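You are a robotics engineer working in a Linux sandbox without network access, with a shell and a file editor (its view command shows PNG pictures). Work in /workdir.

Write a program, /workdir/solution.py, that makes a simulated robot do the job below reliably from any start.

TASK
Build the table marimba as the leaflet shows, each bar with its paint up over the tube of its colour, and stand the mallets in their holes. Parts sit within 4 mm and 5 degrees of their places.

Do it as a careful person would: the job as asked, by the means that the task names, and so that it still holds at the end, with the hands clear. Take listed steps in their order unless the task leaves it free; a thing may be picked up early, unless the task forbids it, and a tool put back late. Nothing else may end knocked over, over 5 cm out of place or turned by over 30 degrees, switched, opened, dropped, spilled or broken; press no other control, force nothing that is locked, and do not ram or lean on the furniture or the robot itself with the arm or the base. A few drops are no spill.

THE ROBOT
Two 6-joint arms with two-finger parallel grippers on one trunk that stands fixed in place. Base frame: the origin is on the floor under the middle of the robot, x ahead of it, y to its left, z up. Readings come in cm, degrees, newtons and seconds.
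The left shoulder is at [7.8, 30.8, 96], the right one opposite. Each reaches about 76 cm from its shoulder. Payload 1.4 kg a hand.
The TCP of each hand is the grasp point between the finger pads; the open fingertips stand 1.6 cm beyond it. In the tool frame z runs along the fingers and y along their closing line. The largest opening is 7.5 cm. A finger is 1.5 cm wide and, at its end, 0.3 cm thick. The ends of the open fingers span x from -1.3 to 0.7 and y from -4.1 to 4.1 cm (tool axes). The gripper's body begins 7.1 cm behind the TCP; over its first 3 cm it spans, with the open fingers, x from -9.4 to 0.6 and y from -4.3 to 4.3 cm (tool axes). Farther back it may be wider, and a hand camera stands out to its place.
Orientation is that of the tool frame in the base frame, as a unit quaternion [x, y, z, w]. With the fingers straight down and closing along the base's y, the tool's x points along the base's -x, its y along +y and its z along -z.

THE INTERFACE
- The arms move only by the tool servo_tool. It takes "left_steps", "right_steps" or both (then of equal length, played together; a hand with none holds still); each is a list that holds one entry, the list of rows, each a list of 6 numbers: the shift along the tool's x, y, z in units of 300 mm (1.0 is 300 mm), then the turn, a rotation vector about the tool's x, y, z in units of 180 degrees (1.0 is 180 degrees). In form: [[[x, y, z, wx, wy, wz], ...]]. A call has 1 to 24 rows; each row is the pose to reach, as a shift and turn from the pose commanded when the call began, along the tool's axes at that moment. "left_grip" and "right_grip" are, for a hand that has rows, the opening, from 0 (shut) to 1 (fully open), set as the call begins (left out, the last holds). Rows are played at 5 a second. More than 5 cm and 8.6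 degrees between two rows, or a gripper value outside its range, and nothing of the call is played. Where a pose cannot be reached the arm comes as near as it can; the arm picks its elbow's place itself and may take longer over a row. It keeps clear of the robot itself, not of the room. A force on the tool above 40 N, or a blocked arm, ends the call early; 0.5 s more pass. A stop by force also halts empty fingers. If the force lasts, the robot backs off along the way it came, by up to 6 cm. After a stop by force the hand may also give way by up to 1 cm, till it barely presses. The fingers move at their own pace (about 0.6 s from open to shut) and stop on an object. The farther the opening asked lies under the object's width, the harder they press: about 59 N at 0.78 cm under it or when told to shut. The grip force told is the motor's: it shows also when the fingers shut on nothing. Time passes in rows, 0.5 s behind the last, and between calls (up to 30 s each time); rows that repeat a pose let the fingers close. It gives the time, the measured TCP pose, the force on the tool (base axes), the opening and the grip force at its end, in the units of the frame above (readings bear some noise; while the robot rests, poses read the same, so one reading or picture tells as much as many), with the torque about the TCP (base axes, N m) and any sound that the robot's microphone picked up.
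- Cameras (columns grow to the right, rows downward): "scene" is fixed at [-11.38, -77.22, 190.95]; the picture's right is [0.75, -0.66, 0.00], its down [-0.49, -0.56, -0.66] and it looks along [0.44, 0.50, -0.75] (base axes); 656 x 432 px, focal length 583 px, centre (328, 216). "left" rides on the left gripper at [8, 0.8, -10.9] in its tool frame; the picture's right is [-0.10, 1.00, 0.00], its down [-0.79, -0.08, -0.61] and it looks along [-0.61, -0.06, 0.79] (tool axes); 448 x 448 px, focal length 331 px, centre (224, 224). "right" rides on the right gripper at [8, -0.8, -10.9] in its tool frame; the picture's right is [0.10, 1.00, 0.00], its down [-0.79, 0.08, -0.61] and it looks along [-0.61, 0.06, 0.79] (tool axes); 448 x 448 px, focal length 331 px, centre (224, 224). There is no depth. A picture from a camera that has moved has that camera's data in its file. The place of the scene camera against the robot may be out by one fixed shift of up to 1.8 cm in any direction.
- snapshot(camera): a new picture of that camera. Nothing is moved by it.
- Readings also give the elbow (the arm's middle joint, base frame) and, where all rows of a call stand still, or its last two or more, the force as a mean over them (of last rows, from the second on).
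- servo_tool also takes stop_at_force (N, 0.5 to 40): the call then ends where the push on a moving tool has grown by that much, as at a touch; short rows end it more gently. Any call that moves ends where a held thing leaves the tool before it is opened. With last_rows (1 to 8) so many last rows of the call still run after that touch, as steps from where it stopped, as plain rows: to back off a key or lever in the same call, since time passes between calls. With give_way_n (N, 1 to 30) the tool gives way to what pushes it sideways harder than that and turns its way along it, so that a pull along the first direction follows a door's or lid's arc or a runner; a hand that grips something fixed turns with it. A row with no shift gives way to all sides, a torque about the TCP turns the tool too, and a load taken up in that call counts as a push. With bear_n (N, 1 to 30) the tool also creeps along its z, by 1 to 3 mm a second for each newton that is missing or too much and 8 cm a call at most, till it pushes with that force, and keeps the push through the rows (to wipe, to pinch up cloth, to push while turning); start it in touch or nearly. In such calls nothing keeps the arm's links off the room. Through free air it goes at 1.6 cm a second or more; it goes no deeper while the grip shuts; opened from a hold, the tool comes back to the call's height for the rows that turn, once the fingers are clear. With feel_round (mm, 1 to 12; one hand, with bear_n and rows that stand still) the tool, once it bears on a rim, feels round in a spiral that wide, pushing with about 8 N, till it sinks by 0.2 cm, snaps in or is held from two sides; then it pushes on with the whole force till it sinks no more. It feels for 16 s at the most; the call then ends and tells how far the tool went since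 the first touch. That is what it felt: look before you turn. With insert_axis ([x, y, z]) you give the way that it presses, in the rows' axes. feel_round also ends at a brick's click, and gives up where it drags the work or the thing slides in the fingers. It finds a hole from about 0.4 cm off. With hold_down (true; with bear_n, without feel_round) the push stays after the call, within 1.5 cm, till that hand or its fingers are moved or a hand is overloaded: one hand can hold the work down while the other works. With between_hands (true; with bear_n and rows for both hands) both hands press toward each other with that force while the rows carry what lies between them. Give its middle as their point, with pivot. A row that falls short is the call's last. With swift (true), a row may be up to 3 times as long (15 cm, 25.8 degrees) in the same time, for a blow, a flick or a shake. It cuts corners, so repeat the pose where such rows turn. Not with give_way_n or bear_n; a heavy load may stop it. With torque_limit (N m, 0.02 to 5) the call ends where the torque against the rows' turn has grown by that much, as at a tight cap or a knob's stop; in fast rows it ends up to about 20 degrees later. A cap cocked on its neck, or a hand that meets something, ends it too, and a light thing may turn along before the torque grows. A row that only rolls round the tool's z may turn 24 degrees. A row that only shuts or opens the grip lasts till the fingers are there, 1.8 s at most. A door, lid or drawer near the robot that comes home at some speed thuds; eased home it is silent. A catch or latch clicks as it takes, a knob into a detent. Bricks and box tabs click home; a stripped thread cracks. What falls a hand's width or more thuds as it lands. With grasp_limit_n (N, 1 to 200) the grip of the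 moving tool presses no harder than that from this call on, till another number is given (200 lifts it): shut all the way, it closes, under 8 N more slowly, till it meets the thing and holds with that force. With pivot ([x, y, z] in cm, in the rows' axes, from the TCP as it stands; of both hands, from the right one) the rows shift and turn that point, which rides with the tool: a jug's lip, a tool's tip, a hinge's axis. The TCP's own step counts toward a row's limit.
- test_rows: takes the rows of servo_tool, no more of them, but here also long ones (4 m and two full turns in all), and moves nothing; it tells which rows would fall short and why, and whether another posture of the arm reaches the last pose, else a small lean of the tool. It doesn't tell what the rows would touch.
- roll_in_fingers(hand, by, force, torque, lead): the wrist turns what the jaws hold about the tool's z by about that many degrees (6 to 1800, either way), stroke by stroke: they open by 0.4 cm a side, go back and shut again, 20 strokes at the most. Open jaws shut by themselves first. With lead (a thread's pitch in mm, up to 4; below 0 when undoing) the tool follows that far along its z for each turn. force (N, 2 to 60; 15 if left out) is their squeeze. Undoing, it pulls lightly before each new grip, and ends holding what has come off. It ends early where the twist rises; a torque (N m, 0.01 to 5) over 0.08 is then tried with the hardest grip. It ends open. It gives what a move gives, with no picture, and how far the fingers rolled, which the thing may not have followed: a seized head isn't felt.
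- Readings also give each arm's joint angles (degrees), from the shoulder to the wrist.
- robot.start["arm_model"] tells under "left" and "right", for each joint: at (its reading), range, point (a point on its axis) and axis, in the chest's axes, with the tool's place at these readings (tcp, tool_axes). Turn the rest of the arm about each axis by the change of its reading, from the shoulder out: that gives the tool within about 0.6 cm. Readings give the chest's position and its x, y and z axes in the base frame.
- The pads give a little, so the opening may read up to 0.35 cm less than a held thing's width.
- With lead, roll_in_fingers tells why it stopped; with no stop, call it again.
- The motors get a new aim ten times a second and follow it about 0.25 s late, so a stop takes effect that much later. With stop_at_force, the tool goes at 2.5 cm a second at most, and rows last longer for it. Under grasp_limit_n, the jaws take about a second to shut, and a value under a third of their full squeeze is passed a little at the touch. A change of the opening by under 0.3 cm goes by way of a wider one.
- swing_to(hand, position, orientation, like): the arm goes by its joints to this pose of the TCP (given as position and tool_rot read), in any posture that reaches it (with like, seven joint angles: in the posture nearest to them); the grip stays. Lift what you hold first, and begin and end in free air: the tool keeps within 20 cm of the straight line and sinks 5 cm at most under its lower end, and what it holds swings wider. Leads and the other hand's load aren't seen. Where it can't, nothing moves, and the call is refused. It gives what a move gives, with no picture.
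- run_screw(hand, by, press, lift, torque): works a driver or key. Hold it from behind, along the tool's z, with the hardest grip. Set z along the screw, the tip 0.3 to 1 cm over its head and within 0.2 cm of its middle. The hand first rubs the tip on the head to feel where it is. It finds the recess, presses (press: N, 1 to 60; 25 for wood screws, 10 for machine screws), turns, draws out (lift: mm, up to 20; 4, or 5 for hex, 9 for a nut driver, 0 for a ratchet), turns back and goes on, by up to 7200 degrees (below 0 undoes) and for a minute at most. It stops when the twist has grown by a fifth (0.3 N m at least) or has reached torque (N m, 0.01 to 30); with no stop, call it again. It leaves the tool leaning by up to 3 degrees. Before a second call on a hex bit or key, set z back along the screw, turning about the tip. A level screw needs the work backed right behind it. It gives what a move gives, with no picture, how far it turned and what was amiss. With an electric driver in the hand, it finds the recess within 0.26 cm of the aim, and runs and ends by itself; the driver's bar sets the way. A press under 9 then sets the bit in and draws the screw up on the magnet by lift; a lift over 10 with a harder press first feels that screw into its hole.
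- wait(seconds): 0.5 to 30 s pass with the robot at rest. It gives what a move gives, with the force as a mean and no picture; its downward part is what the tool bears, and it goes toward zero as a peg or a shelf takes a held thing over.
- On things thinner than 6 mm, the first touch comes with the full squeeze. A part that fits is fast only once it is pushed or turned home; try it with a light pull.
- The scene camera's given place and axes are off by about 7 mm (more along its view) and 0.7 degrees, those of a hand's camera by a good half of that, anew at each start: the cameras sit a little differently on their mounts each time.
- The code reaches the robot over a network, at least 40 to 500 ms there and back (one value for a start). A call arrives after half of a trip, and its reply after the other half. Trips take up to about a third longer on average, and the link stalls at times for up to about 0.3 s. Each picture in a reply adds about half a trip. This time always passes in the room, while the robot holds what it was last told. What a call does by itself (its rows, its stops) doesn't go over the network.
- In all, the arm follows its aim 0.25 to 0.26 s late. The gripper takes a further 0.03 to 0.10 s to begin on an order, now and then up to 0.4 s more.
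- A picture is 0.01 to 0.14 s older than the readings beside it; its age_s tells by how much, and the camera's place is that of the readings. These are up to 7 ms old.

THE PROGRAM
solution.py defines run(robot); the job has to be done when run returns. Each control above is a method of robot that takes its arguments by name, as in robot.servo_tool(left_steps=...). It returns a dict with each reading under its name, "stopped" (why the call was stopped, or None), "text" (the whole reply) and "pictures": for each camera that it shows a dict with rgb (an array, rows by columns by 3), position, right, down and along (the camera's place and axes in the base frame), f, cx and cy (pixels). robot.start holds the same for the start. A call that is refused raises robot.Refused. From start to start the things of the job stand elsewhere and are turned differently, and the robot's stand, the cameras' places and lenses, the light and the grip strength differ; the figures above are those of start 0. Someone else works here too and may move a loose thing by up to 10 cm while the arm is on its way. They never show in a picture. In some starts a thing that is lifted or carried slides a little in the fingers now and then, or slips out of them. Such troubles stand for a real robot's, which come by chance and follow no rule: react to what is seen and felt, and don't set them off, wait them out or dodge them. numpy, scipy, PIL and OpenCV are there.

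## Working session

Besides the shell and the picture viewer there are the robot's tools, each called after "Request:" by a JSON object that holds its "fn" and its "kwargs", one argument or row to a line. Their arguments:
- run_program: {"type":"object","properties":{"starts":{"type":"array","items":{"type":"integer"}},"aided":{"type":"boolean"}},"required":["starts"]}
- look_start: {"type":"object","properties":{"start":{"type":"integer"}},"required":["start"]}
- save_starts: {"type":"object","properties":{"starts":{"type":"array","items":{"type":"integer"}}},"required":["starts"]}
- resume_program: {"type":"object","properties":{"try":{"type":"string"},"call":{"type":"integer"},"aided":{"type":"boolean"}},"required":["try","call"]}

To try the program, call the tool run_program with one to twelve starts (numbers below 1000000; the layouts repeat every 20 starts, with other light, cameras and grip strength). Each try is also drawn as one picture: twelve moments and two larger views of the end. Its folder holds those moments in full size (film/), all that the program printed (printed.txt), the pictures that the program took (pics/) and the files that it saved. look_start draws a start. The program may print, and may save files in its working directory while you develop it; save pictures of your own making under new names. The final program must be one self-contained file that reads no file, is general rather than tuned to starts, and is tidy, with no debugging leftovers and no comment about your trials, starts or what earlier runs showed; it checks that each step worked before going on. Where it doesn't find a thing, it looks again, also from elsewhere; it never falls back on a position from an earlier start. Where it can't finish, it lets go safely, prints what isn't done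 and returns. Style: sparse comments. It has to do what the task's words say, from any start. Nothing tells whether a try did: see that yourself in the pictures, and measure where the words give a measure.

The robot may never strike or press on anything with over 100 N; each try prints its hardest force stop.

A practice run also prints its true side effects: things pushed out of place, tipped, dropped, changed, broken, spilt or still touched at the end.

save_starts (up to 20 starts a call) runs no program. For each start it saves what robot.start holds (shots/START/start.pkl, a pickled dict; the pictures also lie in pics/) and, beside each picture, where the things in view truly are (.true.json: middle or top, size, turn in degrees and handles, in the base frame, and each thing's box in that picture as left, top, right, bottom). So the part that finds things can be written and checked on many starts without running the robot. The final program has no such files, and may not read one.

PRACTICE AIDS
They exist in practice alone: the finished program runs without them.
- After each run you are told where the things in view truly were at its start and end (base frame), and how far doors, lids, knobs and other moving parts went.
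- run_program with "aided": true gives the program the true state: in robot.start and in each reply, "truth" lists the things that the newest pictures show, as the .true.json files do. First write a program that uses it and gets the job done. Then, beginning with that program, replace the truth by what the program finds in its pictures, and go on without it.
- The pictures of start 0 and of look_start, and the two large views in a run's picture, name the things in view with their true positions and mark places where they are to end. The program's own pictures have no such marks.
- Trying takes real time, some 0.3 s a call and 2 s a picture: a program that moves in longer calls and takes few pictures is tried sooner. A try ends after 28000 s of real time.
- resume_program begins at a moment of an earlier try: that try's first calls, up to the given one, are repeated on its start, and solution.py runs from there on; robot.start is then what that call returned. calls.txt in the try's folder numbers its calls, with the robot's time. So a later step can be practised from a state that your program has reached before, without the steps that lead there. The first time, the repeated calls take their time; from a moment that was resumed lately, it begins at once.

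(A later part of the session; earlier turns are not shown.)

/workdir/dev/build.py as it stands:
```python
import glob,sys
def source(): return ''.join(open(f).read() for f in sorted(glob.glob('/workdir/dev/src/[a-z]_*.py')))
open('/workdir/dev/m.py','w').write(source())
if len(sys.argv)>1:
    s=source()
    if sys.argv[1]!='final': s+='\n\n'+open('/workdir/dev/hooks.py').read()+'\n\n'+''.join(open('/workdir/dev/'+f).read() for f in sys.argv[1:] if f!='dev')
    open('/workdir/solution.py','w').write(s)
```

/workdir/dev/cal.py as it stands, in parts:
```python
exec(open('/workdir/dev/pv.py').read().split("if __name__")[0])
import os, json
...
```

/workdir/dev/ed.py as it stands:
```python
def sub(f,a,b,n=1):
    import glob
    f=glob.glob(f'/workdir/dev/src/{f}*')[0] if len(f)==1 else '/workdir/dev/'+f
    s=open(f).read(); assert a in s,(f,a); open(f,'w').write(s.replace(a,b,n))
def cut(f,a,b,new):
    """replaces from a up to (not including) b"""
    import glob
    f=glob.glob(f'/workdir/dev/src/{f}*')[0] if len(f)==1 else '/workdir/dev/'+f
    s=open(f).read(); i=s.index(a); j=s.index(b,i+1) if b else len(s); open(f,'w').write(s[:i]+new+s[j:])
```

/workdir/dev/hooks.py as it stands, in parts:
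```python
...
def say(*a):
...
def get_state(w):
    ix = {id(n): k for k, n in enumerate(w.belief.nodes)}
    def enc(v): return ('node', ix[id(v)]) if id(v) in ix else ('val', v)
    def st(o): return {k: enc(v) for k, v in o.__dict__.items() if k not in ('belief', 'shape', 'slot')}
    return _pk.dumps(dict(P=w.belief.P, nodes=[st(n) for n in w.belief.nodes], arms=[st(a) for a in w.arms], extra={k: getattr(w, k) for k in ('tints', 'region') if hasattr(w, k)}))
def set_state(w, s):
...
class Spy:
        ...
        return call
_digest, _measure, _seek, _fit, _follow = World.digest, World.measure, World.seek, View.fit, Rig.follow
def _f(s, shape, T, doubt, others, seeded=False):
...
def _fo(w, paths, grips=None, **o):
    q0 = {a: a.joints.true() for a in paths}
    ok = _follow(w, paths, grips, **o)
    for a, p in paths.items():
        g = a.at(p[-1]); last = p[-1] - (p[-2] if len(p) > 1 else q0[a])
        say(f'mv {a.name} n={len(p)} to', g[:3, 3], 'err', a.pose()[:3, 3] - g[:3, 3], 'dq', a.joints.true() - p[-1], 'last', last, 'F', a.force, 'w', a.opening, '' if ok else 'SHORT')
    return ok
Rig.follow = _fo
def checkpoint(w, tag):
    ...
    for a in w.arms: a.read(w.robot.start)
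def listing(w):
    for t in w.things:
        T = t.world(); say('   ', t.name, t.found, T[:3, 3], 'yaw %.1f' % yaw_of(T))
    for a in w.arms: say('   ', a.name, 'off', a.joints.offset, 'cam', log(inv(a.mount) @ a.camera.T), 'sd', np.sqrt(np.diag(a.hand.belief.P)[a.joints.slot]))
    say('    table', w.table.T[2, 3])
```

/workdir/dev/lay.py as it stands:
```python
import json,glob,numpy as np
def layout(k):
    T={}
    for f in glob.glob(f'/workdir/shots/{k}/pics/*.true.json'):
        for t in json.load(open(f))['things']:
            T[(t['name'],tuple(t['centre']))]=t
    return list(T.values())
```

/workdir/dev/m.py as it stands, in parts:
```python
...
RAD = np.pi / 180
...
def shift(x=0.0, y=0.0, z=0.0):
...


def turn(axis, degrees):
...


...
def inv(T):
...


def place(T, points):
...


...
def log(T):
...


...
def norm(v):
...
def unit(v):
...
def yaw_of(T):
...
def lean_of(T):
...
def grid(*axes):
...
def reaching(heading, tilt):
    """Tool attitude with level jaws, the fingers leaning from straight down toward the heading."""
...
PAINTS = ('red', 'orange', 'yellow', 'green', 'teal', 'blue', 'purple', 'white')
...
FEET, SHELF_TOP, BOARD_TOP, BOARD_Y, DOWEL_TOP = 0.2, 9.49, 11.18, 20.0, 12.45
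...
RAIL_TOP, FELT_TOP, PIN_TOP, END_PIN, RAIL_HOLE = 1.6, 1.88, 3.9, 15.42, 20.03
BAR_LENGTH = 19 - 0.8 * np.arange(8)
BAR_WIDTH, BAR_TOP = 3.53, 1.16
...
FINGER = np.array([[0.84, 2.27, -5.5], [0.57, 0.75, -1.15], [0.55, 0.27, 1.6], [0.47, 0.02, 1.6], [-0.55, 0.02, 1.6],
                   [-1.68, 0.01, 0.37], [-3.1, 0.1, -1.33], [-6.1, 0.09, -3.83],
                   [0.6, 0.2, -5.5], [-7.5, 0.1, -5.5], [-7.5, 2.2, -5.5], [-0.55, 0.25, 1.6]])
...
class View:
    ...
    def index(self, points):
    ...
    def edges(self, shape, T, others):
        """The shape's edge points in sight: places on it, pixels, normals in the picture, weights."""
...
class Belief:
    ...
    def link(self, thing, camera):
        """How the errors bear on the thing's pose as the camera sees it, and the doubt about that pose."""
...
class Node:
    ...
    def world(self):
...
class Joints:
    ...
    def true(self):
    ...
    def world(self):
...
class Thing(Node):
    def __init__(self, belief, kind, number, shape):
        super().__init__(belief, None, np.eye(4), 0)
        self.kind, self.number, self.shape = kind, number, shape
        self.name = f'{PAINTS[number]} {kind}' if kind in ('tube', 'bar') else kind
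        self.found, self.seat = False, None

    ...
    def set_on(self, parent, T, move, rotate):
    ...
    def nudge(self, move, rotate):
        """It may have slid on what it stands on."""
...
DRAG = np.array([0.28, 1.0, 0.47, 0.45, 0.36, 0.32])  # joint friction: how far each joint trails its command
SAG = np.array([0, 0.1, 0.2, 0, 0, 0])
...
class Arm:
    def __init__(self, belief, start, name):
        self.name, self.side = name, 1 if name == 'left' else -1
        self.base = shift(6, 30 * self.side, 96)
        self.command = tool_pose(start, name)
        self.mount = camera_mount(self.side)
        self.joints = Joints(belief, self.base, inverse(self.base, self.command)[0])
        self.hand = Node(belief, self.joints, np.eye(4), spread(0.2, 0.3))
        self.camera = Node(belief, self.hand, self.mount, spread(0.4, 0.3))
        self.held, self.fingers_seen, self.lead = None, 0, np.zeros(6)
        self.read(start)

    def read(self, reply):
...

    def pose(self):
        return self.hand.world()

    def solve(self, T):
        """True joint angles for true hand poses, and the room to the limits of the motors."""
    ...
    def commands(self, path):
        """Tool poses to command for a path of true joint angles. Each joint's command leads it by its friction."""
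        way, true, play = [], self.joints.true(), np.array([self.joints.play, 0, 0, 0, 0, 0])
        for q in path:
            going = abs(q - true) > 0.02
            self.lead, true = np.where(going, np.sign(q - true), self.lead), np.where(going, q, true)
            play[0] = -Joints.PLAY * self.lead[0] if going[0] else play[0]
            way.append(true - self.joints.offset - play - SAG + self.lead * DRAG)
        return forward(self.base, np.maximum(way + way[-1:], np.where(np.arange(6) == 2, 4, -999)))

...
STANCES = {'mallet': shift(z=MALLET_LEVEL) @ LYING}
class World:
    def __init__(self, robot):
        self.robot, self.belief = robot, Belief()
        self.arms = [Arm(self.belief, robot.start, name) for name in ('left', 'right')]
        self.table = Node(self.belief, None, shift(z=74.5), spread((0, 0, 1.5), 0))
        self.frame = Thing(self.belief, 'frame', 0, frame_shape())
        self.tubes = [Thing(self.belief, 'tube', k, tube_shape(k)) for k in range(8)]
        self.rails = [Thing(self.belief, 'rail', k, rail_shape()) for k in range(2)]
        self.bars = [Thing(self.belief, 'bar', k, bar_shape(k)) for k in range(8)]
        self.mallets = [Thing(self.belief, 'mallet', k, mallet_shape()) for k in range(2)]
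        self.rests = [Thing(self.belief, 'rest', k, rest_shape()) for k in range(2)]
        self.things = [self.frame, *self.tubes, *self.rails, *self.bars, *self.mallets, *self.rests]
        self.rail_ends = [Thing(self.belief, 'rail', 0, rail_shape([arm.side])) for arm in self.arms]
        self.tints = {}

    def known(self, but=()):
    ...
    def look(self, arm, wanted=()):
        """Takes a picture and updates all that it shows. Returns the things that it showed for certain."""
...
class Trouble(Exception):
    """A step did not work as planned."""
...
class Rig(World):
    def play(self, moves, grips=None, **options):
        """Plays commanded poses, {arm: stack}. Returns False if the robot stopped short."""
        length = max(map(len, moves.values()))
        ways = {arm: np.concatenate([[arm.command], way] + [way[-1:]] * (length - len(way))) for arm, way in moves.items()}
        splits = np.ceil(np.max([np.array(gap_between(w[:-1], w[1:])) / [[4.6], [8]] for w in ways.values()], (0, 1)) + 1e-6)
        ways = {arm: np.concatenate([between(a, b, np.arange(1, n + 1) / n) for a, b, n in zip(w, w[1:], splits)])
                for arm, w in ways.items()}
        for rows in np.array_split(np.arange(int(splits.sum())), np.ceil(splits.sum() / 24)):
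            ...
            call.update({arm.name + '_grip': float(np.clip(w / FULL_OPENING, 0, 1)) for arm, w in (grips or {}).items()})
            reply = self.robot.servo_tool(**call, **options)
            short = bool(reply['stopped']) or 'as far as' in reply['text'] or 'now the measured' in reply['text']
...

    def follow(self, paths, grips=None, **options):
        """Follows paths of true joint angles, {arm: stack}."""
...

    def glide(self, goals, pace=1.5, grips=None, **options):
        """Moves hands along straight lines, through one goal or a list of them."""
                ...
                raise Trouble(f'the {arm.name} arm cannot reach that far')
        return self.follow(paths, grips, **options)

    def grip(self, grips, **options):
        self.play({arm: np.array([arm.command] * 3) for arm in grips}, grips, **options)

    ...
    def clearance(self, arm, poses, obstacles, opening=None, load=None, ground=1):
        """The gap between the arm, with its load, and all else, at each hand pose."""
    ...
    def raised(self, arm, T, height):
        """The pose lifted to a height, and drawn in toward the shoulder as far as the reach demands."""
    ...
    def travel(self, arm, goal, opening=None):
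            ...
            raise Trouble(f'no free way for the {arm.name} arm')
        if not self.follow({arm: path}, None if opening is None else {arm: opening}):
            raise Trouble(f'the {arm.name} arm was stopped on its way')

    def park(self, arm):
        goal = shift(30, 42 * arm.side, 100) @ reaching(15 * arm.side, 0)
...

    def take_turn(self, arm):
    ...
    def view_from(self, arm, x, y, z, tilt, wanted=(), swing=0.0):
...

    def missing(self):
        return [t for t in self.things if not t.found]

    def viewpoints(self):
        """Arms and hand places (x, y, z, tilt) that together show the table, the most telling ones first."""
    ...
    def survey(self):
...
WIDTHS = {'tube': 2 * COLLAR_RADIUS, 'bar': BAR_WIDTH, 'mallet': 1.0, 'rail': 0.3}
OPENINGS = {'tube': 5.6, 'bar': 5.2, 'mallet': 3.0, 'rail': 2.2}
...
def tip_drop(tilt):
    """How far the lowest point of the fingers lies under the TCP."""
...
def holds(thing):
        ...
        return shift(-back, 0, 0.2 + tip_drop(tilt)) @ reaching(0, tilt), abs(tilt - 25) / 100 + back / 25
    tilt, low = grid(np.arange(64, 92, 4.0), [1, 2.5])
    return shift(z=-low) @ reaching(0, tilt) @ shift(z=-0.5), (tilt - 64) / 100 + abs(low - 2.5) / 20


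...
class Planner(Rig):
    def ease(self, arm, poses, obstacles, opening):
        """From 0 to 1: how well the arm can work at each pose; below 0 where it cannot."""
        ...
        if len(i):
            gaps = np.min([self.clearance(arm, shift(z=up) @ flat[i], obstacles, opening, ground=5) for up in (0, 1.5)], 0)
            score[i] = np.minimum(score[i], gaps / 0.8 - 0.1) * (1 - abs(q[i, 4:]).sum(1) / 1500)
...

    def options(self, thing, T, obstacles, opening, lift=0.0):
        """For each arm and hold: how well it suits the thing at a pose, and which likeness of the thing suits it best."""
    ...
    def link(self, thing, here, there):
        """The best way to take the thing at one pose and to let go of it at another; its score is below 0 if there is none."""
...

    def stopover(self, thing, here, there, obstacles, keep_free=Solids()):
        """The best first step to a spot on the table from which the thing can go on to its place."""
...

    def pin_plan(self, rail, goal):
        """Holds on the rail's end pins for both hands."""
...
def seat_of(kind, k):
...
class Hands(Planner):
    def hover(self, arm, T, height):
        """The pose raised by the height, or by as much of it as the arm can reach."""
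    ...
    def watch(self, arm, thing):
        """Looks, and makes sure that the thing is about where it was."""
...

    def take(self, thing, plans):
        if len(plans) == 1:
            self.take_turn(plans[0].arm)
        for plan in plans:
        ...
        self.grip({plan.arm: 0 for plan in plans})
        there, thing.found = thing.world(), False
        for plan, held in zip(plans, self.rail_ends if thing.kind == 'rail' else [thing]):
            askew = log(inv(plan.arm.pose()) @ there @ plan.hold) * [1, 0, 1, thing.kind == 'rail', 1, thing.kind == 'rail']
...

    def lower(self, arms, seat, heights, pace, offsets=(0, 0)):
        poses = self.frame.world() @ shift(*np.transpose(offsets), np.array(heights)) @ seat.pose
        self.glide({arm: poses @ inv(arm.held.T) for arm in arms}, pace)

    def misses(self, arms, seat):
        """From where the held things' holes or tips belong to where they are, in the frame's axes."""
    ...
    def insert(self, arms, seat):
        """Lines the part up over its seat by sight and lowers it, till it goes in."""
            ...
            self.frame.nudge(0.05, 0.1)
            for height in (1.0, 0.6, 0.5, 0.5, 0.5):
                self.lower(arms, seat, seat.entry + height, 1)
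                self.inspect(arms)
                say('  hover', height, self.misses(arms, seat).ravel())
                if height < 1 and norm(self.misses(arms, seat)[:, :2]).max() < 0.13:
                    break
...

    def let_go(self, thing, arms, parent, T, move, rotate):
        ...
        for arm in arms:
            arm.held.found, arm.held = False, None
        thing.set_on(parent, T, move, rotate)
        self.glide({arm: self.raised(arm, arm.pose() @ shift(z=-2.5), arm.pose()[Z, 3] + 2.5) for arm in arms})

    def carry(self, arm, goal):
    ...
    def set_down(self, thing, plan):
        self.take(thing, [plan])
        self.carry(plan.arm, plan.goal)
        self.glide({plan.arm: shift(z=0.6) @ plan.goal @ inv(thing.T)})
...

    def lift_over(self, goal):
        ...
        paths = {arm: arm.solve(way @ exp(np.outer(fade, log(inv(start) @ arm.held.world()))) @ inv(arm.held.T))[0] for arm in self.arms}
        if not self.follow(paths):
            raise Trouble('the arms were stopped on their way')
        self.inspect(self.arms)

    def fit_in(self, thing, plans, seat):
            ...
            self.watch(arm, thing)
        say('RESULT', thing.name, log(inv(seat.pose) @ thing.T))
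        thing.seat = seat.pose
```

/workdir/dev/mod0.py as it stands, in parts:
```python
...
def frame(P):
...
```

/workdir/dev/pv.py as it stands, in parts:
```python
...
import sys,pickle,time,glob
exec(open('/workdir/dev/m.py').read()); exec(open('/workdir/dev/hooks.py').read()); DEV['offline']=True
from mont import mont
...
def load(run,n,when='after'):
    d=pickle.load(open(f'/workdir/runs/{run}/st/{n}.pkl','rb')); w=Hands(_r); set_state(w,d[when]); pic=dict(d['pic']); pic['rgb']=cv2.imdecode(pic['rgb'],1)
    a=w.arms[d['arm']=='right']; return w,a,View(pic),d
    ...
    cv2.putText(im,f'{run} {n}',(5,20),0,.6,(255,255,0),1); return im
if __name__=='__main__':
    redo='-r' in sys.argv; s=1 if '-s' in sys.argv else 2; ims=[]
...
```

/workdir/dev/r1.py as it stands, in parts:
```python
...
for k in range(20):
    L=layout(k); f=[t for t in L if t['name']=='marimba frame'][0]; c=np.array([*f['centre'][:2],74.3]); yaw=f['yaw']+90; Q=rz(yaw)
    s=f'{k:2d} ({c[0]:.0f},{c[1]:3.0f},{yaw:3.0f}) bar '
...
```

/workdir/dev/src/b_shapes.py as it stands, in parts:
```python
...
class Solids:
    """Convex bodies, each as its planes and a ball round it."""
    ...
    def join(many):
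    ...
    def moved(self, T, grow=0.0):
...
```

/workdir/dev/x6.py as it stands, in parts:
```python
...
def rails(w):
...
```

```bash
cd /workdir/runs; awk '/PLAN teal bar/,/RESULT teal/' 015_start8/log.txt | grep -E "mv|hover|DOWN" | tail -15 | cut -c1-200; awk '/RAILPLANS/{n++} n==2' 015_start8/log.txt | grep -E "mv left|hover|DOWN" | sed -n '5,18p' | cut -c1-200
```

```text
[179 t=227] mv left n=20 to [56.54 10.26 93.25] err [-0.23  0.04 -0.23] dq [-0.03  0.04  0.1   0.52 -0.12 -0.15] last [ 0.    0.57  2.5  -3.07 -0.   -0.  ] F [-1.1  0.7  0.7] w 3.49 
[181 t=229] mv left n=2 to [56.24 10.7  92.07] err [-0.24  0.06 -0.29] dq [-0.13  0.15  0.05  0.59  0.24 -0.12] last [ 0.31 -0.16  1.33 -1.18 -0.5   0.41] F [ 1.  -0.8 -0.6] w 3.49 
[182 t=229]   hover 1.0 [-0.31  0.01  2.61 -0.31  0.05  2.75]
[183 t=231] mv left n=1 to [56.26 10.75 91.66] err [-0.25  0.08 -0.14] dq [-0.14  0.13 -0.33  1.12  0.31 -0.16] last [ 0.14 -0.1   0.56 -1.45 -0.07  0.2 ] F [ 0.5 -0.3 -0.5] w 3.49 
[184 t=231]   hover 0.6 [-0.3   0.02  2.49 -0.3   0.05  2.61]
[185 t=233] mv left n=1 to [56.27 10.75 91.56] err [-0.26  0.09 -0.06] dq [-0.14  0.07 -0.44  1.31  0.35 -0.13] last [ 0.14 -0.09  0.41 -1.24 -0.11  0.17] F [ 1.1 -0.2  0. ] w 3.49 
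[186 t=233]   hover 0.5 [-0.32  0.04  2.49 -0.32  0.06  2.61]
[187 t=234] mv left n=1 to [56.28 10.75 91.55] err [-0.27  0.11 -0.05] dq [-0.15 -0.01 -0.27  1.13  0.43 -0.15] last [ 0.15 -0.05  0.36 -1.25 -0.16  0.15] F [ 1.2 -1.2 -0.1] w 3.49 
[188 t=234]   hover 0.5 [-0.3   0.04  2.49 -0.3   0.07  2.6 ]
[189 t=236] mv left n=1 to [56.28 10.75 91.55] err [-0.27  0.11 -0.06] dq [-0.14  0.02 -0.36  1.26  0.38 -0.15] last [ 0.14 -0.02  0.28 -1.12 -0.16  0.15] F [ 0.9 -0.4 -0.6] w 3.49 
[190 t=236]   hover 0.5 [-0.31  0.06  2.49 -0.31  0.08  2.6 ]
[191 t=239] mv left n=6 to [56.28 10.73 90.37] err [-0.04  0.08 -0.21] dq [ 0.09  0.18  0.03  0.1  -0.13 -0.15] last [ 0.    0.13  0.27 -0.4  -0.   -0.  ] F [ 0.5 -1.1  0. ] w 3.49 
[192 t=239]   DOWN teal bar 0 [ 0.05  0.07 -0.86  0.05  0.09 -0.82] [array([ 0.5, -1.1,  0. ])]
[193 t=241] mv left n=1 to [56.28 10.75 89.91] err [ 0.04  0.1  -0.13] dq [-0.07  0.25 -0.12  0.05  0.6   0.06] last [-0.19  0.06  0.78 -1.02  0.31  0.16] F [ 0.6 -0.6  0.6] w 3.49 
[195 t=244] mv left n=3 to [54.51 10.81 92.27] err [ 0.08 -0.15  0.47] dq [-0.11 -0.64  0.44 -0.86 -0.03 -0.16] last [-0.27 -1.47  0.5   1.03  0.19  0.21] F [ 1.5 -0.4 -0.8] w 4.5 
[74 t=102] mv left n=2 to [40.38 30.02 79.95] err [-0.31  0.07  0.11] dq [ 0.   -0.54  0.16  0.85  0.19 -0.23] last [ 0.   -1.95 -0.65  2.6   0.    0.  ] F [-0.5  1.3 -1.7] w 0.22 
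[77 t=108] mv left n=18 to [52.5  28.07 91.98] err [-0.3  -0.11 -0.34] dq [-0.1   0.36 -0.16  0.89 -0.16 -0.01] last [-0.13  1.65 -2.22  0.31  0.1   0.08] F [-1.3  0.4 -1.3] w 0.22 
[80 t=110] mv left n=1 to [52.5  28.1  91.37] err [-0.04 -0.09 -0.01] dq [-0.08  0.14 -0.28  0.43 -0.04  0.16] last [ 0.08  0.2   0.4  -1.18  0.29 -0.37] F [ 0.3 -0.9 -0.5] w 0.22 
[82 t=110]   hover 1.0 [-0.03 -0.13  2.38 -0.05 -0.07  2.32]
[83 t=113] mv left n=1 to [52.47 28.1  90.97] err [-0.12 -0.04 -0.19] dq [-0.07  0.28 -0.18  0.47  0.07  0.2 ] last [ 0.13  0.11  0.81 -1.12 -0.01 -0.2 ] F [-0.5 -0.7  0.4] w 0.22 
[85 t=113]   hover 0.6 [-0.16 -0.09  1.78 -0.16 -0.04  1.77]
[86 t=115] mv left n=1 to [52.45 28.1  90.87] err [-0.24 -0.04 -0.06] dq [-0.04 -0.07  0.02  0.6   0.02  0.27] last [ 0.06 -0.3   0.44 -0.79  0.08 -0.22] F [ 0.9 -0.6 -0.7] w 0.22 
[88 t=115]   hover 0.5 [-0.35 -0.07  1.65 -0.18 -0.01  1.64]
[89 t=117] mv left n=1 to [52.44 28.1  90.88] err [-0.27  0.01 -0.09] dq [ 0.02 -0.12  0.16  0.51  0.01  0.2 ] last [ 0.02 -0.02 -0.26 -0.39  0.07 -0.32] F [-1.3 -1.  -1. ] w 0.22 
[91 t=117]   hover 0.5 [-0.31 -0.04  1.76 -0.14  0.03  1.63]
[92 t=120] mv left n=1 to [52.43 28.1  90.87] err [-0.25  0.01  0.  ] dq [-0.   -0.08 -0.12  0.8   0.03  0.13] last [ 0.   -0.08  0.12 -0.79  0.1  -0.13] F [ 1.3 -1.1 -0.9] w 0.22 
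[94 t=120]   hover 0.5 [-0.31 -0.04  1.86 -0.01  0.04  1.81]
[95 t=123] mv left n=6 to [52.44 28.11 89.68] err [-0.01 -0.07  0.37] dq [-0.1  -0.07 -0.89  1.25  0.09  0.22] last [ 0.    0.14  0.28 -0.42 -0.   -0.  ] F [-1.7  1.2  3.2] w 0.22 
[97 t=123]   DOWN rail 0 [-0.03 -0.11 -0.24  0.22 -0.03  0.03] [array([-1.7,  1.2,  3.2]), array([0.1, 1.1, 6. ])]
```

```bash
cd /workdir/dev; cat > off.py <<'EOF'
exec(open('/workdir/dev/pv.py').read().split("if __name__")[0])
from lay import layout
def world_of(k,cls=None):
    w=(cls or Hands)(_r); w.table.T=shift(z=74.3); n={'rail':0,'mallet':0}
    L=layout(k); fy=[t for t in L if t['name']=='marimba frame'][0]['centre'][1]
    for t in L:
        nm=t['name']; x,y,_=t['centre']; yaw=t.get('yaw',t.get('turn',t.get('yaw_deg')))
        if nm=='marimba frame': w.frame.set_on(w.table,shift(x,y)@turn(Z,yaw+90),0,0)
        elif nm=='pin rail': w.rails[n['rail']].set_on(w.table,shift(x,y)@turn(Z,yaw+90),0,0); n['rail']+=1
        elif nm=='marimba mallet':
            T=shift(x,y)@turn(Z,yaw+(90 if y>fy else -90)); i=n['mallet']; n['mallet']+=1
            w.mallets[i].set_on(w.table,T@STANCES['mallet'],0,0); w.rests[i].set_on(w.table,T,0,0)
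        elif 'tube' in nm: w.tubes[PAINTS.index(nm.split('-')[0])].set_on(w.table,shift(x,y),0,0)
        elif 'tipped' in nm: w.bars[PAINTS.index(nm.split('-')[0])].set_on(w.table,shift(x,y)@turn(Z,yaw+90),0,0)
    return w
if __name__=='__main__':
    print(layout(0)[0].keys())
    for k in range(20):
        w=world_of(k)
        for t in w.tubes: t.set_on(w.frame,seat_of('tube',t.number).pose,0,0)
        out=[]
        for r in sorted([r for r in w.rails if r.found],key=lambda r:r.T[0,3]):
            out.append([(round(float(p.score),2),round(180-lean_of(p.hold))) for p in w.pin_plan(r,w.frame.world()@seat_of('rail',0).pose)])
        print(k,w.frame.T[:2,3],round(yaw_of(w.frame.T)),out,'green/orange x',[round(w.bars[i].T[0,3]) for i in (3,1)],len(w.missing()))
EOF
python off.py
```

```text
dict_keys(['name', 'centre', 'size', 'yaw', 'tilt', 'foot_top_z', 'box'])
0 [63.3 -0.7] -9 [[(0.97, 55), (1.08, 40)], [(0.85, 55), (1.08, 40)]] green/orange x [72, 73] 3
1 [63.2 -1.2] 6 [[(1.06, 46), (1.04, 49)], [(1.06, 46), (1.05, 49)]] green/orange x [69, 75] 3
2 [62.3  1.1] 4 [[(1.06, 43), (1.06, 46)], [(1.07, 43), (0.92, 49)]] green/orange x [75, 70] 3
3 [62.8  0.8] -10 [[(0.97, 55), (1.08, 40)], [(0.97, 55), (1.08, 40)]] green/orange x [74, 75] 3
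4 [65.   4.2] 9 [[(1.07, 46), (0.7, 55)], [(0.92, 49), (0.67, 55)]] green/orange x [75, 72] 3
5 [63.2  6.4] -4 [[(1.07, 49), (1.01, 49)], [(0.86, 55), (0.99, 46)]] green/orange x [73, 72] 3
6 [61.5 -2.1] 3 [[(1.06, 46), (1.08, 43)], [(1.07, 46), (1.08, 43)]] green/orange x [69, 72] 3
7 [64.  -0.5] -8 [[(0.86, 55), (1.07, 43)], [(0.8, 55), (1.07, 43)]] green/orange x [78, 70] 3
8 [57.8 11.9] -2 [[(1.17, 34), (1.04, 43)], [(1.17, 34), (1.04, 43)]] green/orange x [67, 76] 3
9 [63.4  0.3] -3 [[(1.02, 52), (1.07, 46)], [(0.33, 46), (1.06, 43)]] green/orange x [71, 78] 3
10 [62.2  8.4] -8 [[(1.06, 49), (1.02, 46)], [(1.06, 49), (1.03, 49)]] green/orange x [74, 73] 2
11 [64.4 -2.2] -14 [[(0.01, 55), (1.08, 40)], [(0.01, 55), (1.08, 40)]] green/orange x [72, 72] 3
12 [63.3 -3.6] -7 [[(0.82, 55), (1.09, 40)], [(0.79, 55), (1.09, 40)]] green/orange x [72, 76] 3
13 [65.1 -1.1] 17 [[(1.05, 46), (0.35, 55)], [(1.05, 46), (0.34, 55)]] green/orange x [79, 70] 3
14 [66.  -1.8] -14 [[(-1.0, 16), (1.06, 43)], [(-1.0, 16), (1.06, 43)]] green/orange x [77, 74] 3
15 [66.4  0.2] 5 [[(1.0, 52), (1.0, 55)], [(0.42, 55), (-1.0, 16)]] green/orange x [73, 74] 3
16 [60.7 -0.8] 3 [[(1.08, 43), (1.09, 43)], [(1.08, 43), (1.09, 43)]] green/orange x [72, 70] 3
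17 [63.4  1.8] 7 [[(1.08, 43), (1.01, 52)], [(1.08, 43), (0.81, 52)]] green/orange x [73, 73] 3
18 [62.2 -3. ] 4 [[(1.06, 46), (1.07, 43)], [(0.95, 52), (1.07, 43)]] green/orange x [72, 70] 3
19 [61.2  0.8] 5 [[(1.09, 40), (1.06, 46)], [(1.09, 40), (1.07, 46)]] green/orange x [77, 72] 3
```

```bash
cd /workdir/dev; cat > e_.py <<'EOF'
from ed import *
# load trim
sub('e', "self.held, self.fingers_seen, self.lead = None, 0, np.zeros(6)", "self.held, self.fingers_seen, self.lead, self.sag = None, 0, np.zeros(6), SAG")
sub('e', "- play - SAG +", "- play - self.sag +")
sub('e', "    def pose(self):", '''    def trim(self, wanted):
        """Learns from a move through free air how far the joints give under their load."""
        self.sag = SAG + np.clip(self.sag - SAG + 0.5 * (self.joints.true() - wanted), -1.5, 1.5)

    def pose(self):''')
cut('g', "    def follow(", "    def glide(", '''    def follow(self, paths, grips=None, free=False):
        """Follows paths of true joint angles, {arm: stack}; free, if they end touching nothing."""
        if not self.play({arm: arm.commands(path) for arm, path in paths.items()}, grips):
            raise Trouble('an arm was stopped on its way')
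        for arm, path in paths.items():
            if free and arm.held:
                arm.trim(path[-1])

''')
sub('g', "def glide(self, goals, pace=1.5, grips=None, **options):", "def glide(self, goals, pace=1.5, free=False):")
sub('g', "        return self.follow(paths, grips, **options)", "        self.follow(paths, free=free)")
cut('g', "        if not self.follow({arm: path}", "    def park(", "        self.follow({arm: path}, None if opening is None else {arm: opening}, free=True)\n\n")
sub('g', "def play(self, moves, grips=None, **options):", "def play(self, moves, grips=None):")
sub('g', "servo_tool(**call, **options)", "servo_tool(**call)")
sub('g', "def grip(self, grips, **options):", "def grip(self, grips):")
sub('g', "for arm in grips}, grips, **options)", "for arm in grips}, grips)")
sub('g', "    def missing(self):", '''    def peek(self, point, distance, wanted, swing=0.0):
        """Looks at a point from a distance, with the arm that can do so best."""
        heading, tilt = grid(np.arange(-60, 61, 15), np.arange(-30, 41, 10))
        obstacles, best = self.obstacles(), (0, None, None)
        for arm in self.arms:
            to_point = point - arm.base[:3, 3]
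            attitudes = reaching(np.arctan2(to_point[Y], to_point[X]) / RAD + heading, tilt)
            poses = shift(*point) @ attitudes @ shift(*-place(arm.mount, [0, -0.2 * distance, distance]))
            scores = np.minimum(arm.solve(poses)[1] / 10, 1) * (self.clearance(arm, poses, obstacles, 0, ground=0.5) > 2)
            scores *= 1 - abs(heading - swing) / 200 - abs(tilt + 10) / 150 - norm(arm.pose()[:3, 3] - point) / 400
            if scores.max() > best[0]:
                best = scores.max(), arm, poses[scores.argmax()]
        if best[1] is None:
            return []
        self.take_turn(best[1])
        self.travel(best[1], best[2], 0)
        return self.look(best[1], wanted)

    def search(self, thing):
        """Looks for the thing, first round where it was last."""
        if thing.parent:
            for distance, swing in ((26, 0), (34, 40), (34, -40)):
                if thing in self.peek(thing.world()[:3, 3], distance, [thing], swing):
                    return
        thing.found = False
        for view in sum(self.viewpoints(), []):
            if thing in self.view_from(*view, [thing]):
                return
        raise Trouble(f'the {thing.name} is nowhere to be seen')

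    def missing(self):''')
sub('hooks.py', "    ok = _follow(w, paths, grips, **o)\n", "    ok = False\n    try: _follow(w, paths, grips, **o); ok = True\n    finally: _mv(w, paths, q0, ok)\ndef _mv(w, paths, q0, ok):\n")
sub('hooks.py', "    return ok\nRig.follow", "Rig.follow")
cut('hooks.py', "def listing(w):", None, '''def listing(w):
    for t in w.things:
        T = t.world(); say('   ', t.name, t.found, T[:3, 3], 'yaw %.1f' % yaw_of(T))
    for a in w.arms: say('   ', a.name, 'off', a.joints.offset, 'cam', log(inv(a.mount) @ a.camera.T), 'sd', np.sqrt(np.diag(a.hand.belief.P)[a.joints.slot]))
    say('    table', w.table.T[2, 3])
def traced(cls, name, show=lambda *a, **k: ''):
    f = getattr(cls, name)
    def g(w, *a, **k):
        say(name.upper(), show(*a, **k))
        try: return f(w, *a, **k)
        except Trouble as e:
            if not hasattr(e, 'told'): e.told = 1; say('TROUBLE', e, [f'{x.name}:{x.lineno}' for x in _tb.extract_tb(e.__traceback__) if x.name != 'g'])
            raise
    setattr(cls, name, g)
def _pl(p): return f'{p.arm.name} score {p.score:.2f} tilt {180 - lean_of(p.hold):.0f} hold {p.hold[:3, 3]} goal {p.goal[:3, 3]} yaw {yaw_of(p.goal):.0f}'
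traced(Builder, 'fit_in', lambda t, ps, seat: f'{t.name} at {t.world()[:3, 3]} ' + ' & '.join(map(_pl, ps)))
traced(Builder, 'set_down', lambda t, p: f'{t.name} at {t.world()[:3, 3]} yaw {yaw_of(t.world()):.0f} ' + _pl(p))
traced(Builder, 'drag', lambda t, *a: f'{t.name} at {t.world()[:3, 3]} yaw {yaw_of(t.world()):.0f}')
traced(Builder, 'search', lambda t: t.name)
traced(Builder, 'draw_in'); traced(Builder, 'recover')
_adv = Builder.advance
def _a(w, *a):
    checkpoint(w, 'advance')
    try: return _adv(w, *a)
    except Trouble as e:
        if not hasattr(e, 'told'): say('TROUBLE', e)
        raise
Builder.advance = _a
_run = run
def run(robot):
    try: _run(Spy(robot))
    except Exception: say(_tb.format_exc()); print(_tb.format_exc()[-300:])
''')
sub('h', "    def lower(self, arms, seat, heights, pace, offsets=(0, 0)):", "    def lower(self, arms, seat, heights, pace, offsets=(0, 0), free=False):")
sub('h', "for arm in arms}, pace)\n\n    def misses", "for arm in arms}, pace, free)\n\n    def misses")
sub('h', "self.lower(arms, seat, seat.entry + height, 1)", "self.lower(arms, seat, seat.entry + height, 1, free=True)")
sub('h', "(1.0, 0.6, 0.5, 0.5, 0.5)", "(1.1, 0.7, 0.6, 0.6)")
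sub('h', "if height < 1 and norm(self.misses(arms, seat)[:, :2]).max() < 0.13:", "if height < 1 and norm(self.misses(arms, seat)[:, :2]).max() < 0.16:")
sub('h', '''        if not self.follow(paths):
            raise Trouble('the arms were stopped on their way')
''', "        self.follow(paths, free=True)\n")
sub('h', "arm.held.found, arm.held = False, None", "arm.held.found, arm.held, arm.sag = False, None, SAG")
sub('h', "arm.pose() @ shift(z=-2.5), arm.pose()[Z, 3] + 2.5)", "arm.pose() @ shift(z=-5 if thing.kind == 'mallet' else -2.5), arm.pose()[Z, 3] + 2.5)")
sub('h', "[1, 2.5])", "[0, 1.5, 3])")
sub('h', "(tilt - 64) / 100 + abs(low - 2.5) / 20", "(tilt - 64) / 60 + abs(low - 1.5) / 30")
sub('h', "        there, thing.found = thing.world(), False\n", "        there, thing.found, self.load = thing.world(), False, thing\n")
sub('h', "        self.take(thing, [plan])\n        self.carry(plan.arm, plan.goal)", "        if not plan.arm.held:\n            self.take(thing, [plan])\n        self.carry(plan.arm, plan.goal)")
cut('h', "        say('RESULT'", None, '''        say('RESULT', thing.name, log(inv(seat.pose) @ thing.T))
''')
sub('h', "    def stopover(self, thing, here, there, obstacles, keep_free=Solids()):", "    def stopover(self, thing, here, there, obstacles, keep_free):")
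sub('f', "        self.tints = {}\n", "        self.tints, self.region, self.load = {}, None, None\n")
sub('hooks.py', "for k in ('tints', 'region') if", "for k in ('tints', 'region') if")
sub('d', "self.found, self.seat = False, None", "self.found = False")
EOF
python e_.py
cat > src/i_job.py <<'EOF'


# ---------------------------------------------------------------- the job

GOOD, FAIR = 0.55, 0.15  # scores of plans
EASY_REACH, NEAR_REACH = 66, 42


def toward(arm, point):
    """The level direction from a point to the arm's shoulder, and the distance."""
    way = (arm.base[:3, 3] - point) * [1, 1, 0]
    return unit(way), norm(way)


class Builder(Hands):
    def steps(self):
        """The leaflet's steps, each a list of seats with the parts that can fill them."""
        tubes, bars = ([(seat_of(t.kind, t.number), [t]) for t in parts] for parts in (self.tubes, self.bars))
        rails, mallets = ([(seat_of(t.kind, t.number), parts) for t in parts] for parts in (self.rails, self.mallets))
        return tubes[:4], tubes[4:], rails[:1], rails[1:], bars[:4], bars[4:], mallets

    def sits(self, thing, seat):
        if not thing.found or thing.parent is not self.frame:
            return False
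        miss = place(thing.T, thing.shape.probes)[:, None] - place(seat.pose, thing.shape.probes)
        return norm(miss).min(0).max() < 0.35 and lean_of(thing.T) < 4.5

    def open_seats(self, step):
        """The seats of a step that are still empty, each with a part for it."""
        return [(seat, thing) for seat, parts in step if not any(self.sits(t, seat) for t in parts)
                for thing in parts if not any(self.sits(thing, s) for s, _ in sum(self.steps(), []))]

    def draw_in(self):
        """Draws an end of the frame nearer if the far rail's place would be hard to reach."""
        for arm in self.arms:
            excess = toward(arm, place(self.frame.world() @ seat_of('rail', 0).pose, [0, arm.side * END_PIN, 0]))[1] - EASY_REACH
            if excess < 1.5:
                continue
            hold = shift(-4 - 0.4 * arm.side, BOARD_Y * arm.side, BOARD_TOP - 0.8 + tip_drop(40)) @ reaching(0, 40)
            self.take_turn(arm)
            self.travel(arm, shift(z=3.5) @ self.frame.world() @ hold, 4.0)
            for height in (1.5, 0):
                self.watch(arm, self.frame)
                self.glide({arm: shift(z=height) @ self.frame.world() @ hold}, 0.7)
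            self.grip({arm: 0})
            pivot = shift(0, -BOARD_Y * arm.side)
            swing = pivot @ turn(Z, arm.side * min(1.2 * excess + 0.5, 6.5) / (2 * BOARD_Y) / RAD) @ inv(pivot)
            self.glide({arm: self.frame.world() @ swing @ hold}, 0.5)
            self.grip({arm: 4.0})
            self.frame.T = self.frame.T @ swing
            self.frame.nudge(1, 2.5)
            self.glide({arm: shift(z=4) @ arm.pose()})
            self.search(self.frame)

    def nearest_arm(self, thing):
        return min(self.arms, key=lambda arm: toward(arm, thing.world()[:3, 3])[1])

    def lane(self, thing):
        """The poses that a thing on the table would pass if it were dragged to within easy reach."""
        way, distance = toward(self.nearest_arm(thing), thing.world()[:3, 3])
        return shift(*np.outer(np.arange(0, max(distance - NEAR_REACH - 4, 1), 2), way).T) @ thing.world()

    def lanes(self, but):
        bars = [t for t in self.known([but]) if t.kind == 'bar' and t.parent is self.table]
        return Solids.join([t.shape.fences.moved(T) for t in bars for T in self.lane(t)[::2]])

    def in_the_way(self, thing):
        """The loose part in the thing's lane that lies nearest to the robot."""
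        points = place(self.lane(thing), thing.shape.edges[::4, 0])
        loose = [t for t in self.known([thing, self.frame, *self.rests]) if t.parent is self.table and t.kind in ('bar', 'tube')]
        arm = self.nearest_arm(thing)
        loose = [t for t in loose if t.shape.fences.moved(t.world()).distance(points, 0).min() < 1
                 and toward(arm, t.world()[:3, 3])[1] < toward(arm, thing.world()[:3, 3])[1]]
        return min(loose, key=lambda t: toward(arm, t.world()[:3, 3])[1], default=None)

    def stroke(self, bar):
        """The hold for shut fingertips on one end of the bar, and the way to draw it."""
        arm, obstacles, best = self.nearest_arm(bar), self.obstacles([bar]), (0, None, None)
        heading, tilt, roll = grid([-20, 0, 20], np.arange(25, 66, 5), [-90, -45, 0, 45, 90])
        for end, side in zip(*grid([1, -1], [0, 15, -15])):
            point = place(bar.world(), [end * (BAR_LENGTH[bar.number] / 2 - 2), 0, BAR_TOP])
            way, distance = toward(arm, point)
            poses = reaching(np.arctan2(-way[Y], -way[X]) / RAD + heading, tilt) @ turn(Z, roll)
            tips = place(poses, np.r_[FINGER[2:5], FINGER[2:5] * [1, -1, 1]])
            poses = shift(*(point - tips[np.arange(len(tips)), tips[..., Z].argmin(1)]).T) @ poses
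            way = place(turn(Z, side), way) * np.clip(distance - NEAR_REACH, 4, 13)
            room = obstacles.distance(place(shift(*np.outer([0.3, 0.6, 1], way).T) @ bar.world(), bar.shape.edges[::6, 0]), 0).min()
            scores = np.min([self.ease(arm, shift(*way * t) @ poses, obstacles, 0, ground=1.2) for t in (0, 0.5, 1)], 0)
            scores *= (1 - abs(roll) / 400 - abs(tilt - 35) / 150 - abs(side) / 200) * np.clip(0.5 + room / 3, 0.1, 1)
            if scores.max() > best[0]:
                best = scores.max(), inv(bar.world()) @ poses[scores.argmax()], way
        if not best[0]:
            raise Trouble(f'the {bar.name} is out of reach')
        say('  stroke', best[0], best[2], arm.solve(bar.world() @ best[1]))
        return arm, best[1], best[2]

    def drag(self, bar):
        arm, hold, way = self.stroke(bar)
        self.take_turn(arm)
        self.travel(arm, self.hover(arm, bar.world() @ hold, 3), 0)
        bar.nudge(0.3, 1)
        self.watch(arm, bar)
        self.glide({arm: shift(z=1) @ bar.world() @ hold}, 1)
        self.look(arm)
        pressed = shift(z=-0.6) @ bar.world() @ hold
        self.glide({arm: pressed}, 0.4)
        self.glide({arm: shift(*way) @ pressed}, 0.8)
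        self.glide({arm: shift(z=4) @ arm.pose()})
        bar.set_on(self.table, shift(*0.6 * way) @ bar.T, (3, 3, 0.03), (0.2, 0.2, 30))
        bar.found = False
        self.search(bar)

    def weigh(self, thing, seat):
        obstacles = self.obstacles([thing])
        return (self.options(thing, thing.world(), obstacles, OPENINGS[thing.kind]),
                self.options(thing, self.frame.world() @ seat.pose, obstacles, WIDTHS[thing.kind] + 0.3, seat.release))

    def plans(self, thing, seat):
        if thing.kind == 'rail':
            return self.pin_plan(thing, self.frame.world() @ seat.pose)
        return [self.link(thing, *self.weigh(thing, seat))]

    def shift_toward(self, thing, seat, least):
        """One step on the table that makes the thing easier to mount than a score; False if there is none."""
        here, there = self.weigh(thing, seat)
        far = toward(self.nearest_arm(thing), thing.world()[:3, 3])[1] > NEAR_REACH + 4
        draggable = thing.kind == 'bar' and thing.parent is self.table
        if here.ease.max() > 0:
            plan = self.stopover(thing, here, there, self.obstacles([thing]), self.lanes(thing))
            if plan.score > max(least, 0.3 if draggable and far else 0):
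                self.set_down(thing, plan)
                return True
        if not draggable or least > 0.3 and not far:
            return False
        blocker = self.in_the_way(thing)
        if blocker:
            return self.shift_toward(blocker, seat_of(blocker.kind, blocker.number), 0)
        self.drag(thing)
        return True

    def advance(self, jobs):
        """Does the easiest thing that brings a part nearer to its seat."""
        for thing in [self.frame] + [thing for _, thing in jobs]:
            if not thing.found:
                self.search(thing)
        choices = [(self.plans(thing, seat), seat, thing) for seat, thing in jobs]
        plans, seat, thing = max(choices, key=lambda c: max(min(p.score for p in c[0]), 0) - c[2].world()[X, 3] / 200)
        score = min(p.score for p in plans)
        if score < GOOD and thing.kind in ('tube', 'bar') and self.shift_toward(thing, seat, score + 0.15):
            return
        if score < 0:
            raise Trouble(f'no way to mount the {thing.name}')
        self.fit_in(thing, plans, seat)

    def recover(self):
        """Gets the hands empty and clear, and finds the part that was being moved."""
        holding, thing = [arm for arm in self.arms if arm.held], self.load
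        if holding:
            raise RuntimeError('still holding')
        for arm in self.arms:
            self.glide({arm: self.raised(arm, arm.pose(), arm.pose()[Z, 3] + 3)})
        if thing:
            self.search(thing)

    def build(self):
        self.survey()
        self.region = ConvexHull(np.concatenate([place(t.world(), t.shape.skin)[:, :2] for t in self.known()])).equations
        listing(self)
        self.draw_in()
        for step in self.steps():
            troubles = 0
            for _ in range(40):
                if not self.open_seats(step):
                    break
                try:
                    self.advance(self.open_seats(step))
                except Trouble:
                    troubles += 1
                    if troubles > 3:
                        raise
                    self.recover()


def run(robot):
    builder = Builder(robot)
    try:
        builder.build()
    except (Trouble, robot.Refused) as trouble:
        print('Stopped:', trouble)
    for arm in builder.arms:
        builder.park(arm)
    left = [thing.name for step in builder.steps() for _, thing in builder.open_seats(step)]
    print('Not in place: ' + ', '.join(left) if left else 'The marimba is built.')
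EOF
python - <<'EOF'
import sys; sys.path.insert(0,'/workdir/dev')
from ed import *
sub('h',"def ease(self, arm, poses, obstacles, opening):","def ease(self, arm, poses, obstacles, opening, ground=5):")
sub('h',"obstacles, opening, ground=5) for up","obstacles, opening, ground=ground) for up")
sub('h',"    def take(self, thing, plans):\n","    def take(self, thing, plans):\n        self.load = thing\n")
sub('h',"there, thing.found, self.load = thing.world(), False, thing","there, thing.found = thing.world(), False")
sub('i',"        arm, hold, way = self.stroke(bar)\n","        arm, hold, way = self.stroke(bar)\n        self.load = bar\n")
sub('pv.py',"w=Hands(_r)","w=Builder(_r)")
EOF
python build.py dev; cat > lg.sh <<'EOF'
#!/bin/bash
# lg.sh PREFIX [pattern]
for d in /workdir/runs/$1*; do echo == $(basename $d); grep -E "${2:-FIT_IN|SET_DOWN|DRAG|SEARCH|DRAW|TROUBLE|>>|Error|WIGG}" $d/log.txt | sed 's/np.float64//g; s/array//g; s/  */ /g' | cut -c1-${3:-150}; done
EOF
chmod +x lg.sh; cat > t_s.py <<'EOF'
exec(open('off.py').read().split("if __name__=='__main__':")[0])
for k in (0,13,8):
    w=world_of(k,Builder)
    for t in w.tubes: t.set_on(w.frame,seat_of('tube',t.number).pose,0,0)
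    for t in w.rails: t.set_on(w.frame,seat_of('rail',t.number).pose,0,0)
    for b in (0,3,1):
        t0=time.time(); print(k,w.bars[b].name,w.bars[b].T[:2,3],getattr(w.in_the_way(w.bars[b]),'name',None),end=' ')
        for o in w.bars: o.f=o.found; o.found=o.found and o.T[0,3]>=w.bars[b].T[0,3]
        w.stroke(w.bars[b]); 
        for o in w.bars: o.found=o.f
    print(time.time()-t0)
    print([len(w.open_seats(s)) for s in w.steps()])
EOF
python t_s.py
```

```text
0 red bar [64.4 35.8] yellow bar   stroke 0.9996430371093138 [-12.67  -2.9    0.  ] (array([12.59, 62.44, 48.27, 34.29,  0.17,  0.24]), np.float64(22.55403142234737))
0 green bar [72.1 34. ] yellow bar   stroke 0.9330141852426872 [-12.99   0.44   0.  ] (array([-2.22, 68.96, 40.49, 25.56,  0.2 ,  0.2 ]), np.float64(15.933931739124603))
0 orange bar [ 72.7 -38. ] teal bar   stroke 0.9305878473942403 [-13.    0.2   0. ] (array([-1.14, 70.78, 36.77, 27.45,  0.19,  0.19]), np.float64(13.167806428693467))
0.2611083984375
[0, 0, 0, 0, 4, 4, 4]
13 red bar [63.6 34.8] yellow bar   stroke 0.9996339642667311 [-12.71  -2.73   0.  ] (array([11.81, 59.85, 53.42, 31.73,  0.17,  0.24]), np.float64(27.528435247946668))
13 green bar [78.8 32.1] yellow bar   stroke 0.521844986598482 [-12.86   1.9    0.  ] (array([  6.18,  77.7 ,  38.31,  10.75,  16.6 , 102.05]), np.float64(14.28563414246348))
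13 orange bar [ 70.5 -35.1] teal bar   stroke 0.9330150096538794 [-12.77   2.43   0.  ] (array([-11.05,  69.31,  39.77,  25.92,   0.2 ,   0.2 ]), np.float64(15.38173905856386))
0.34314632415771484
[0, 0, 0, 0, 4, 4, 4]
8 red bar [59.2 50.8] yellow bar   stroke 0.9996484514630005 [-11.48  -6.11   0.  ] (array([27.72, 64.18, 44.8 , 36.02,  0.16,  0.24]), np.float64(19.46288721788548))
8 green bar [67.  52.4] yellow bar   stroke 0.9663235440513581 [-12.54  -3.41   0.  ] (array([14.93, 64.01, 47.6 , 28.38,  0.18,  0.22]), np.float64(21.93919165791531))
8 orange bar [ 76.4 -19.7] None   stroke 0.6216828443398431 [-12.99  -0.59   0.  ] (array([   2.67,   74.63,   40.43,   16.71,  -15.24, -103.21]), np.float64(14.785780960482782))
0.25080204010009766
[0, 0, 0, 0, 4, 4, 4]
```

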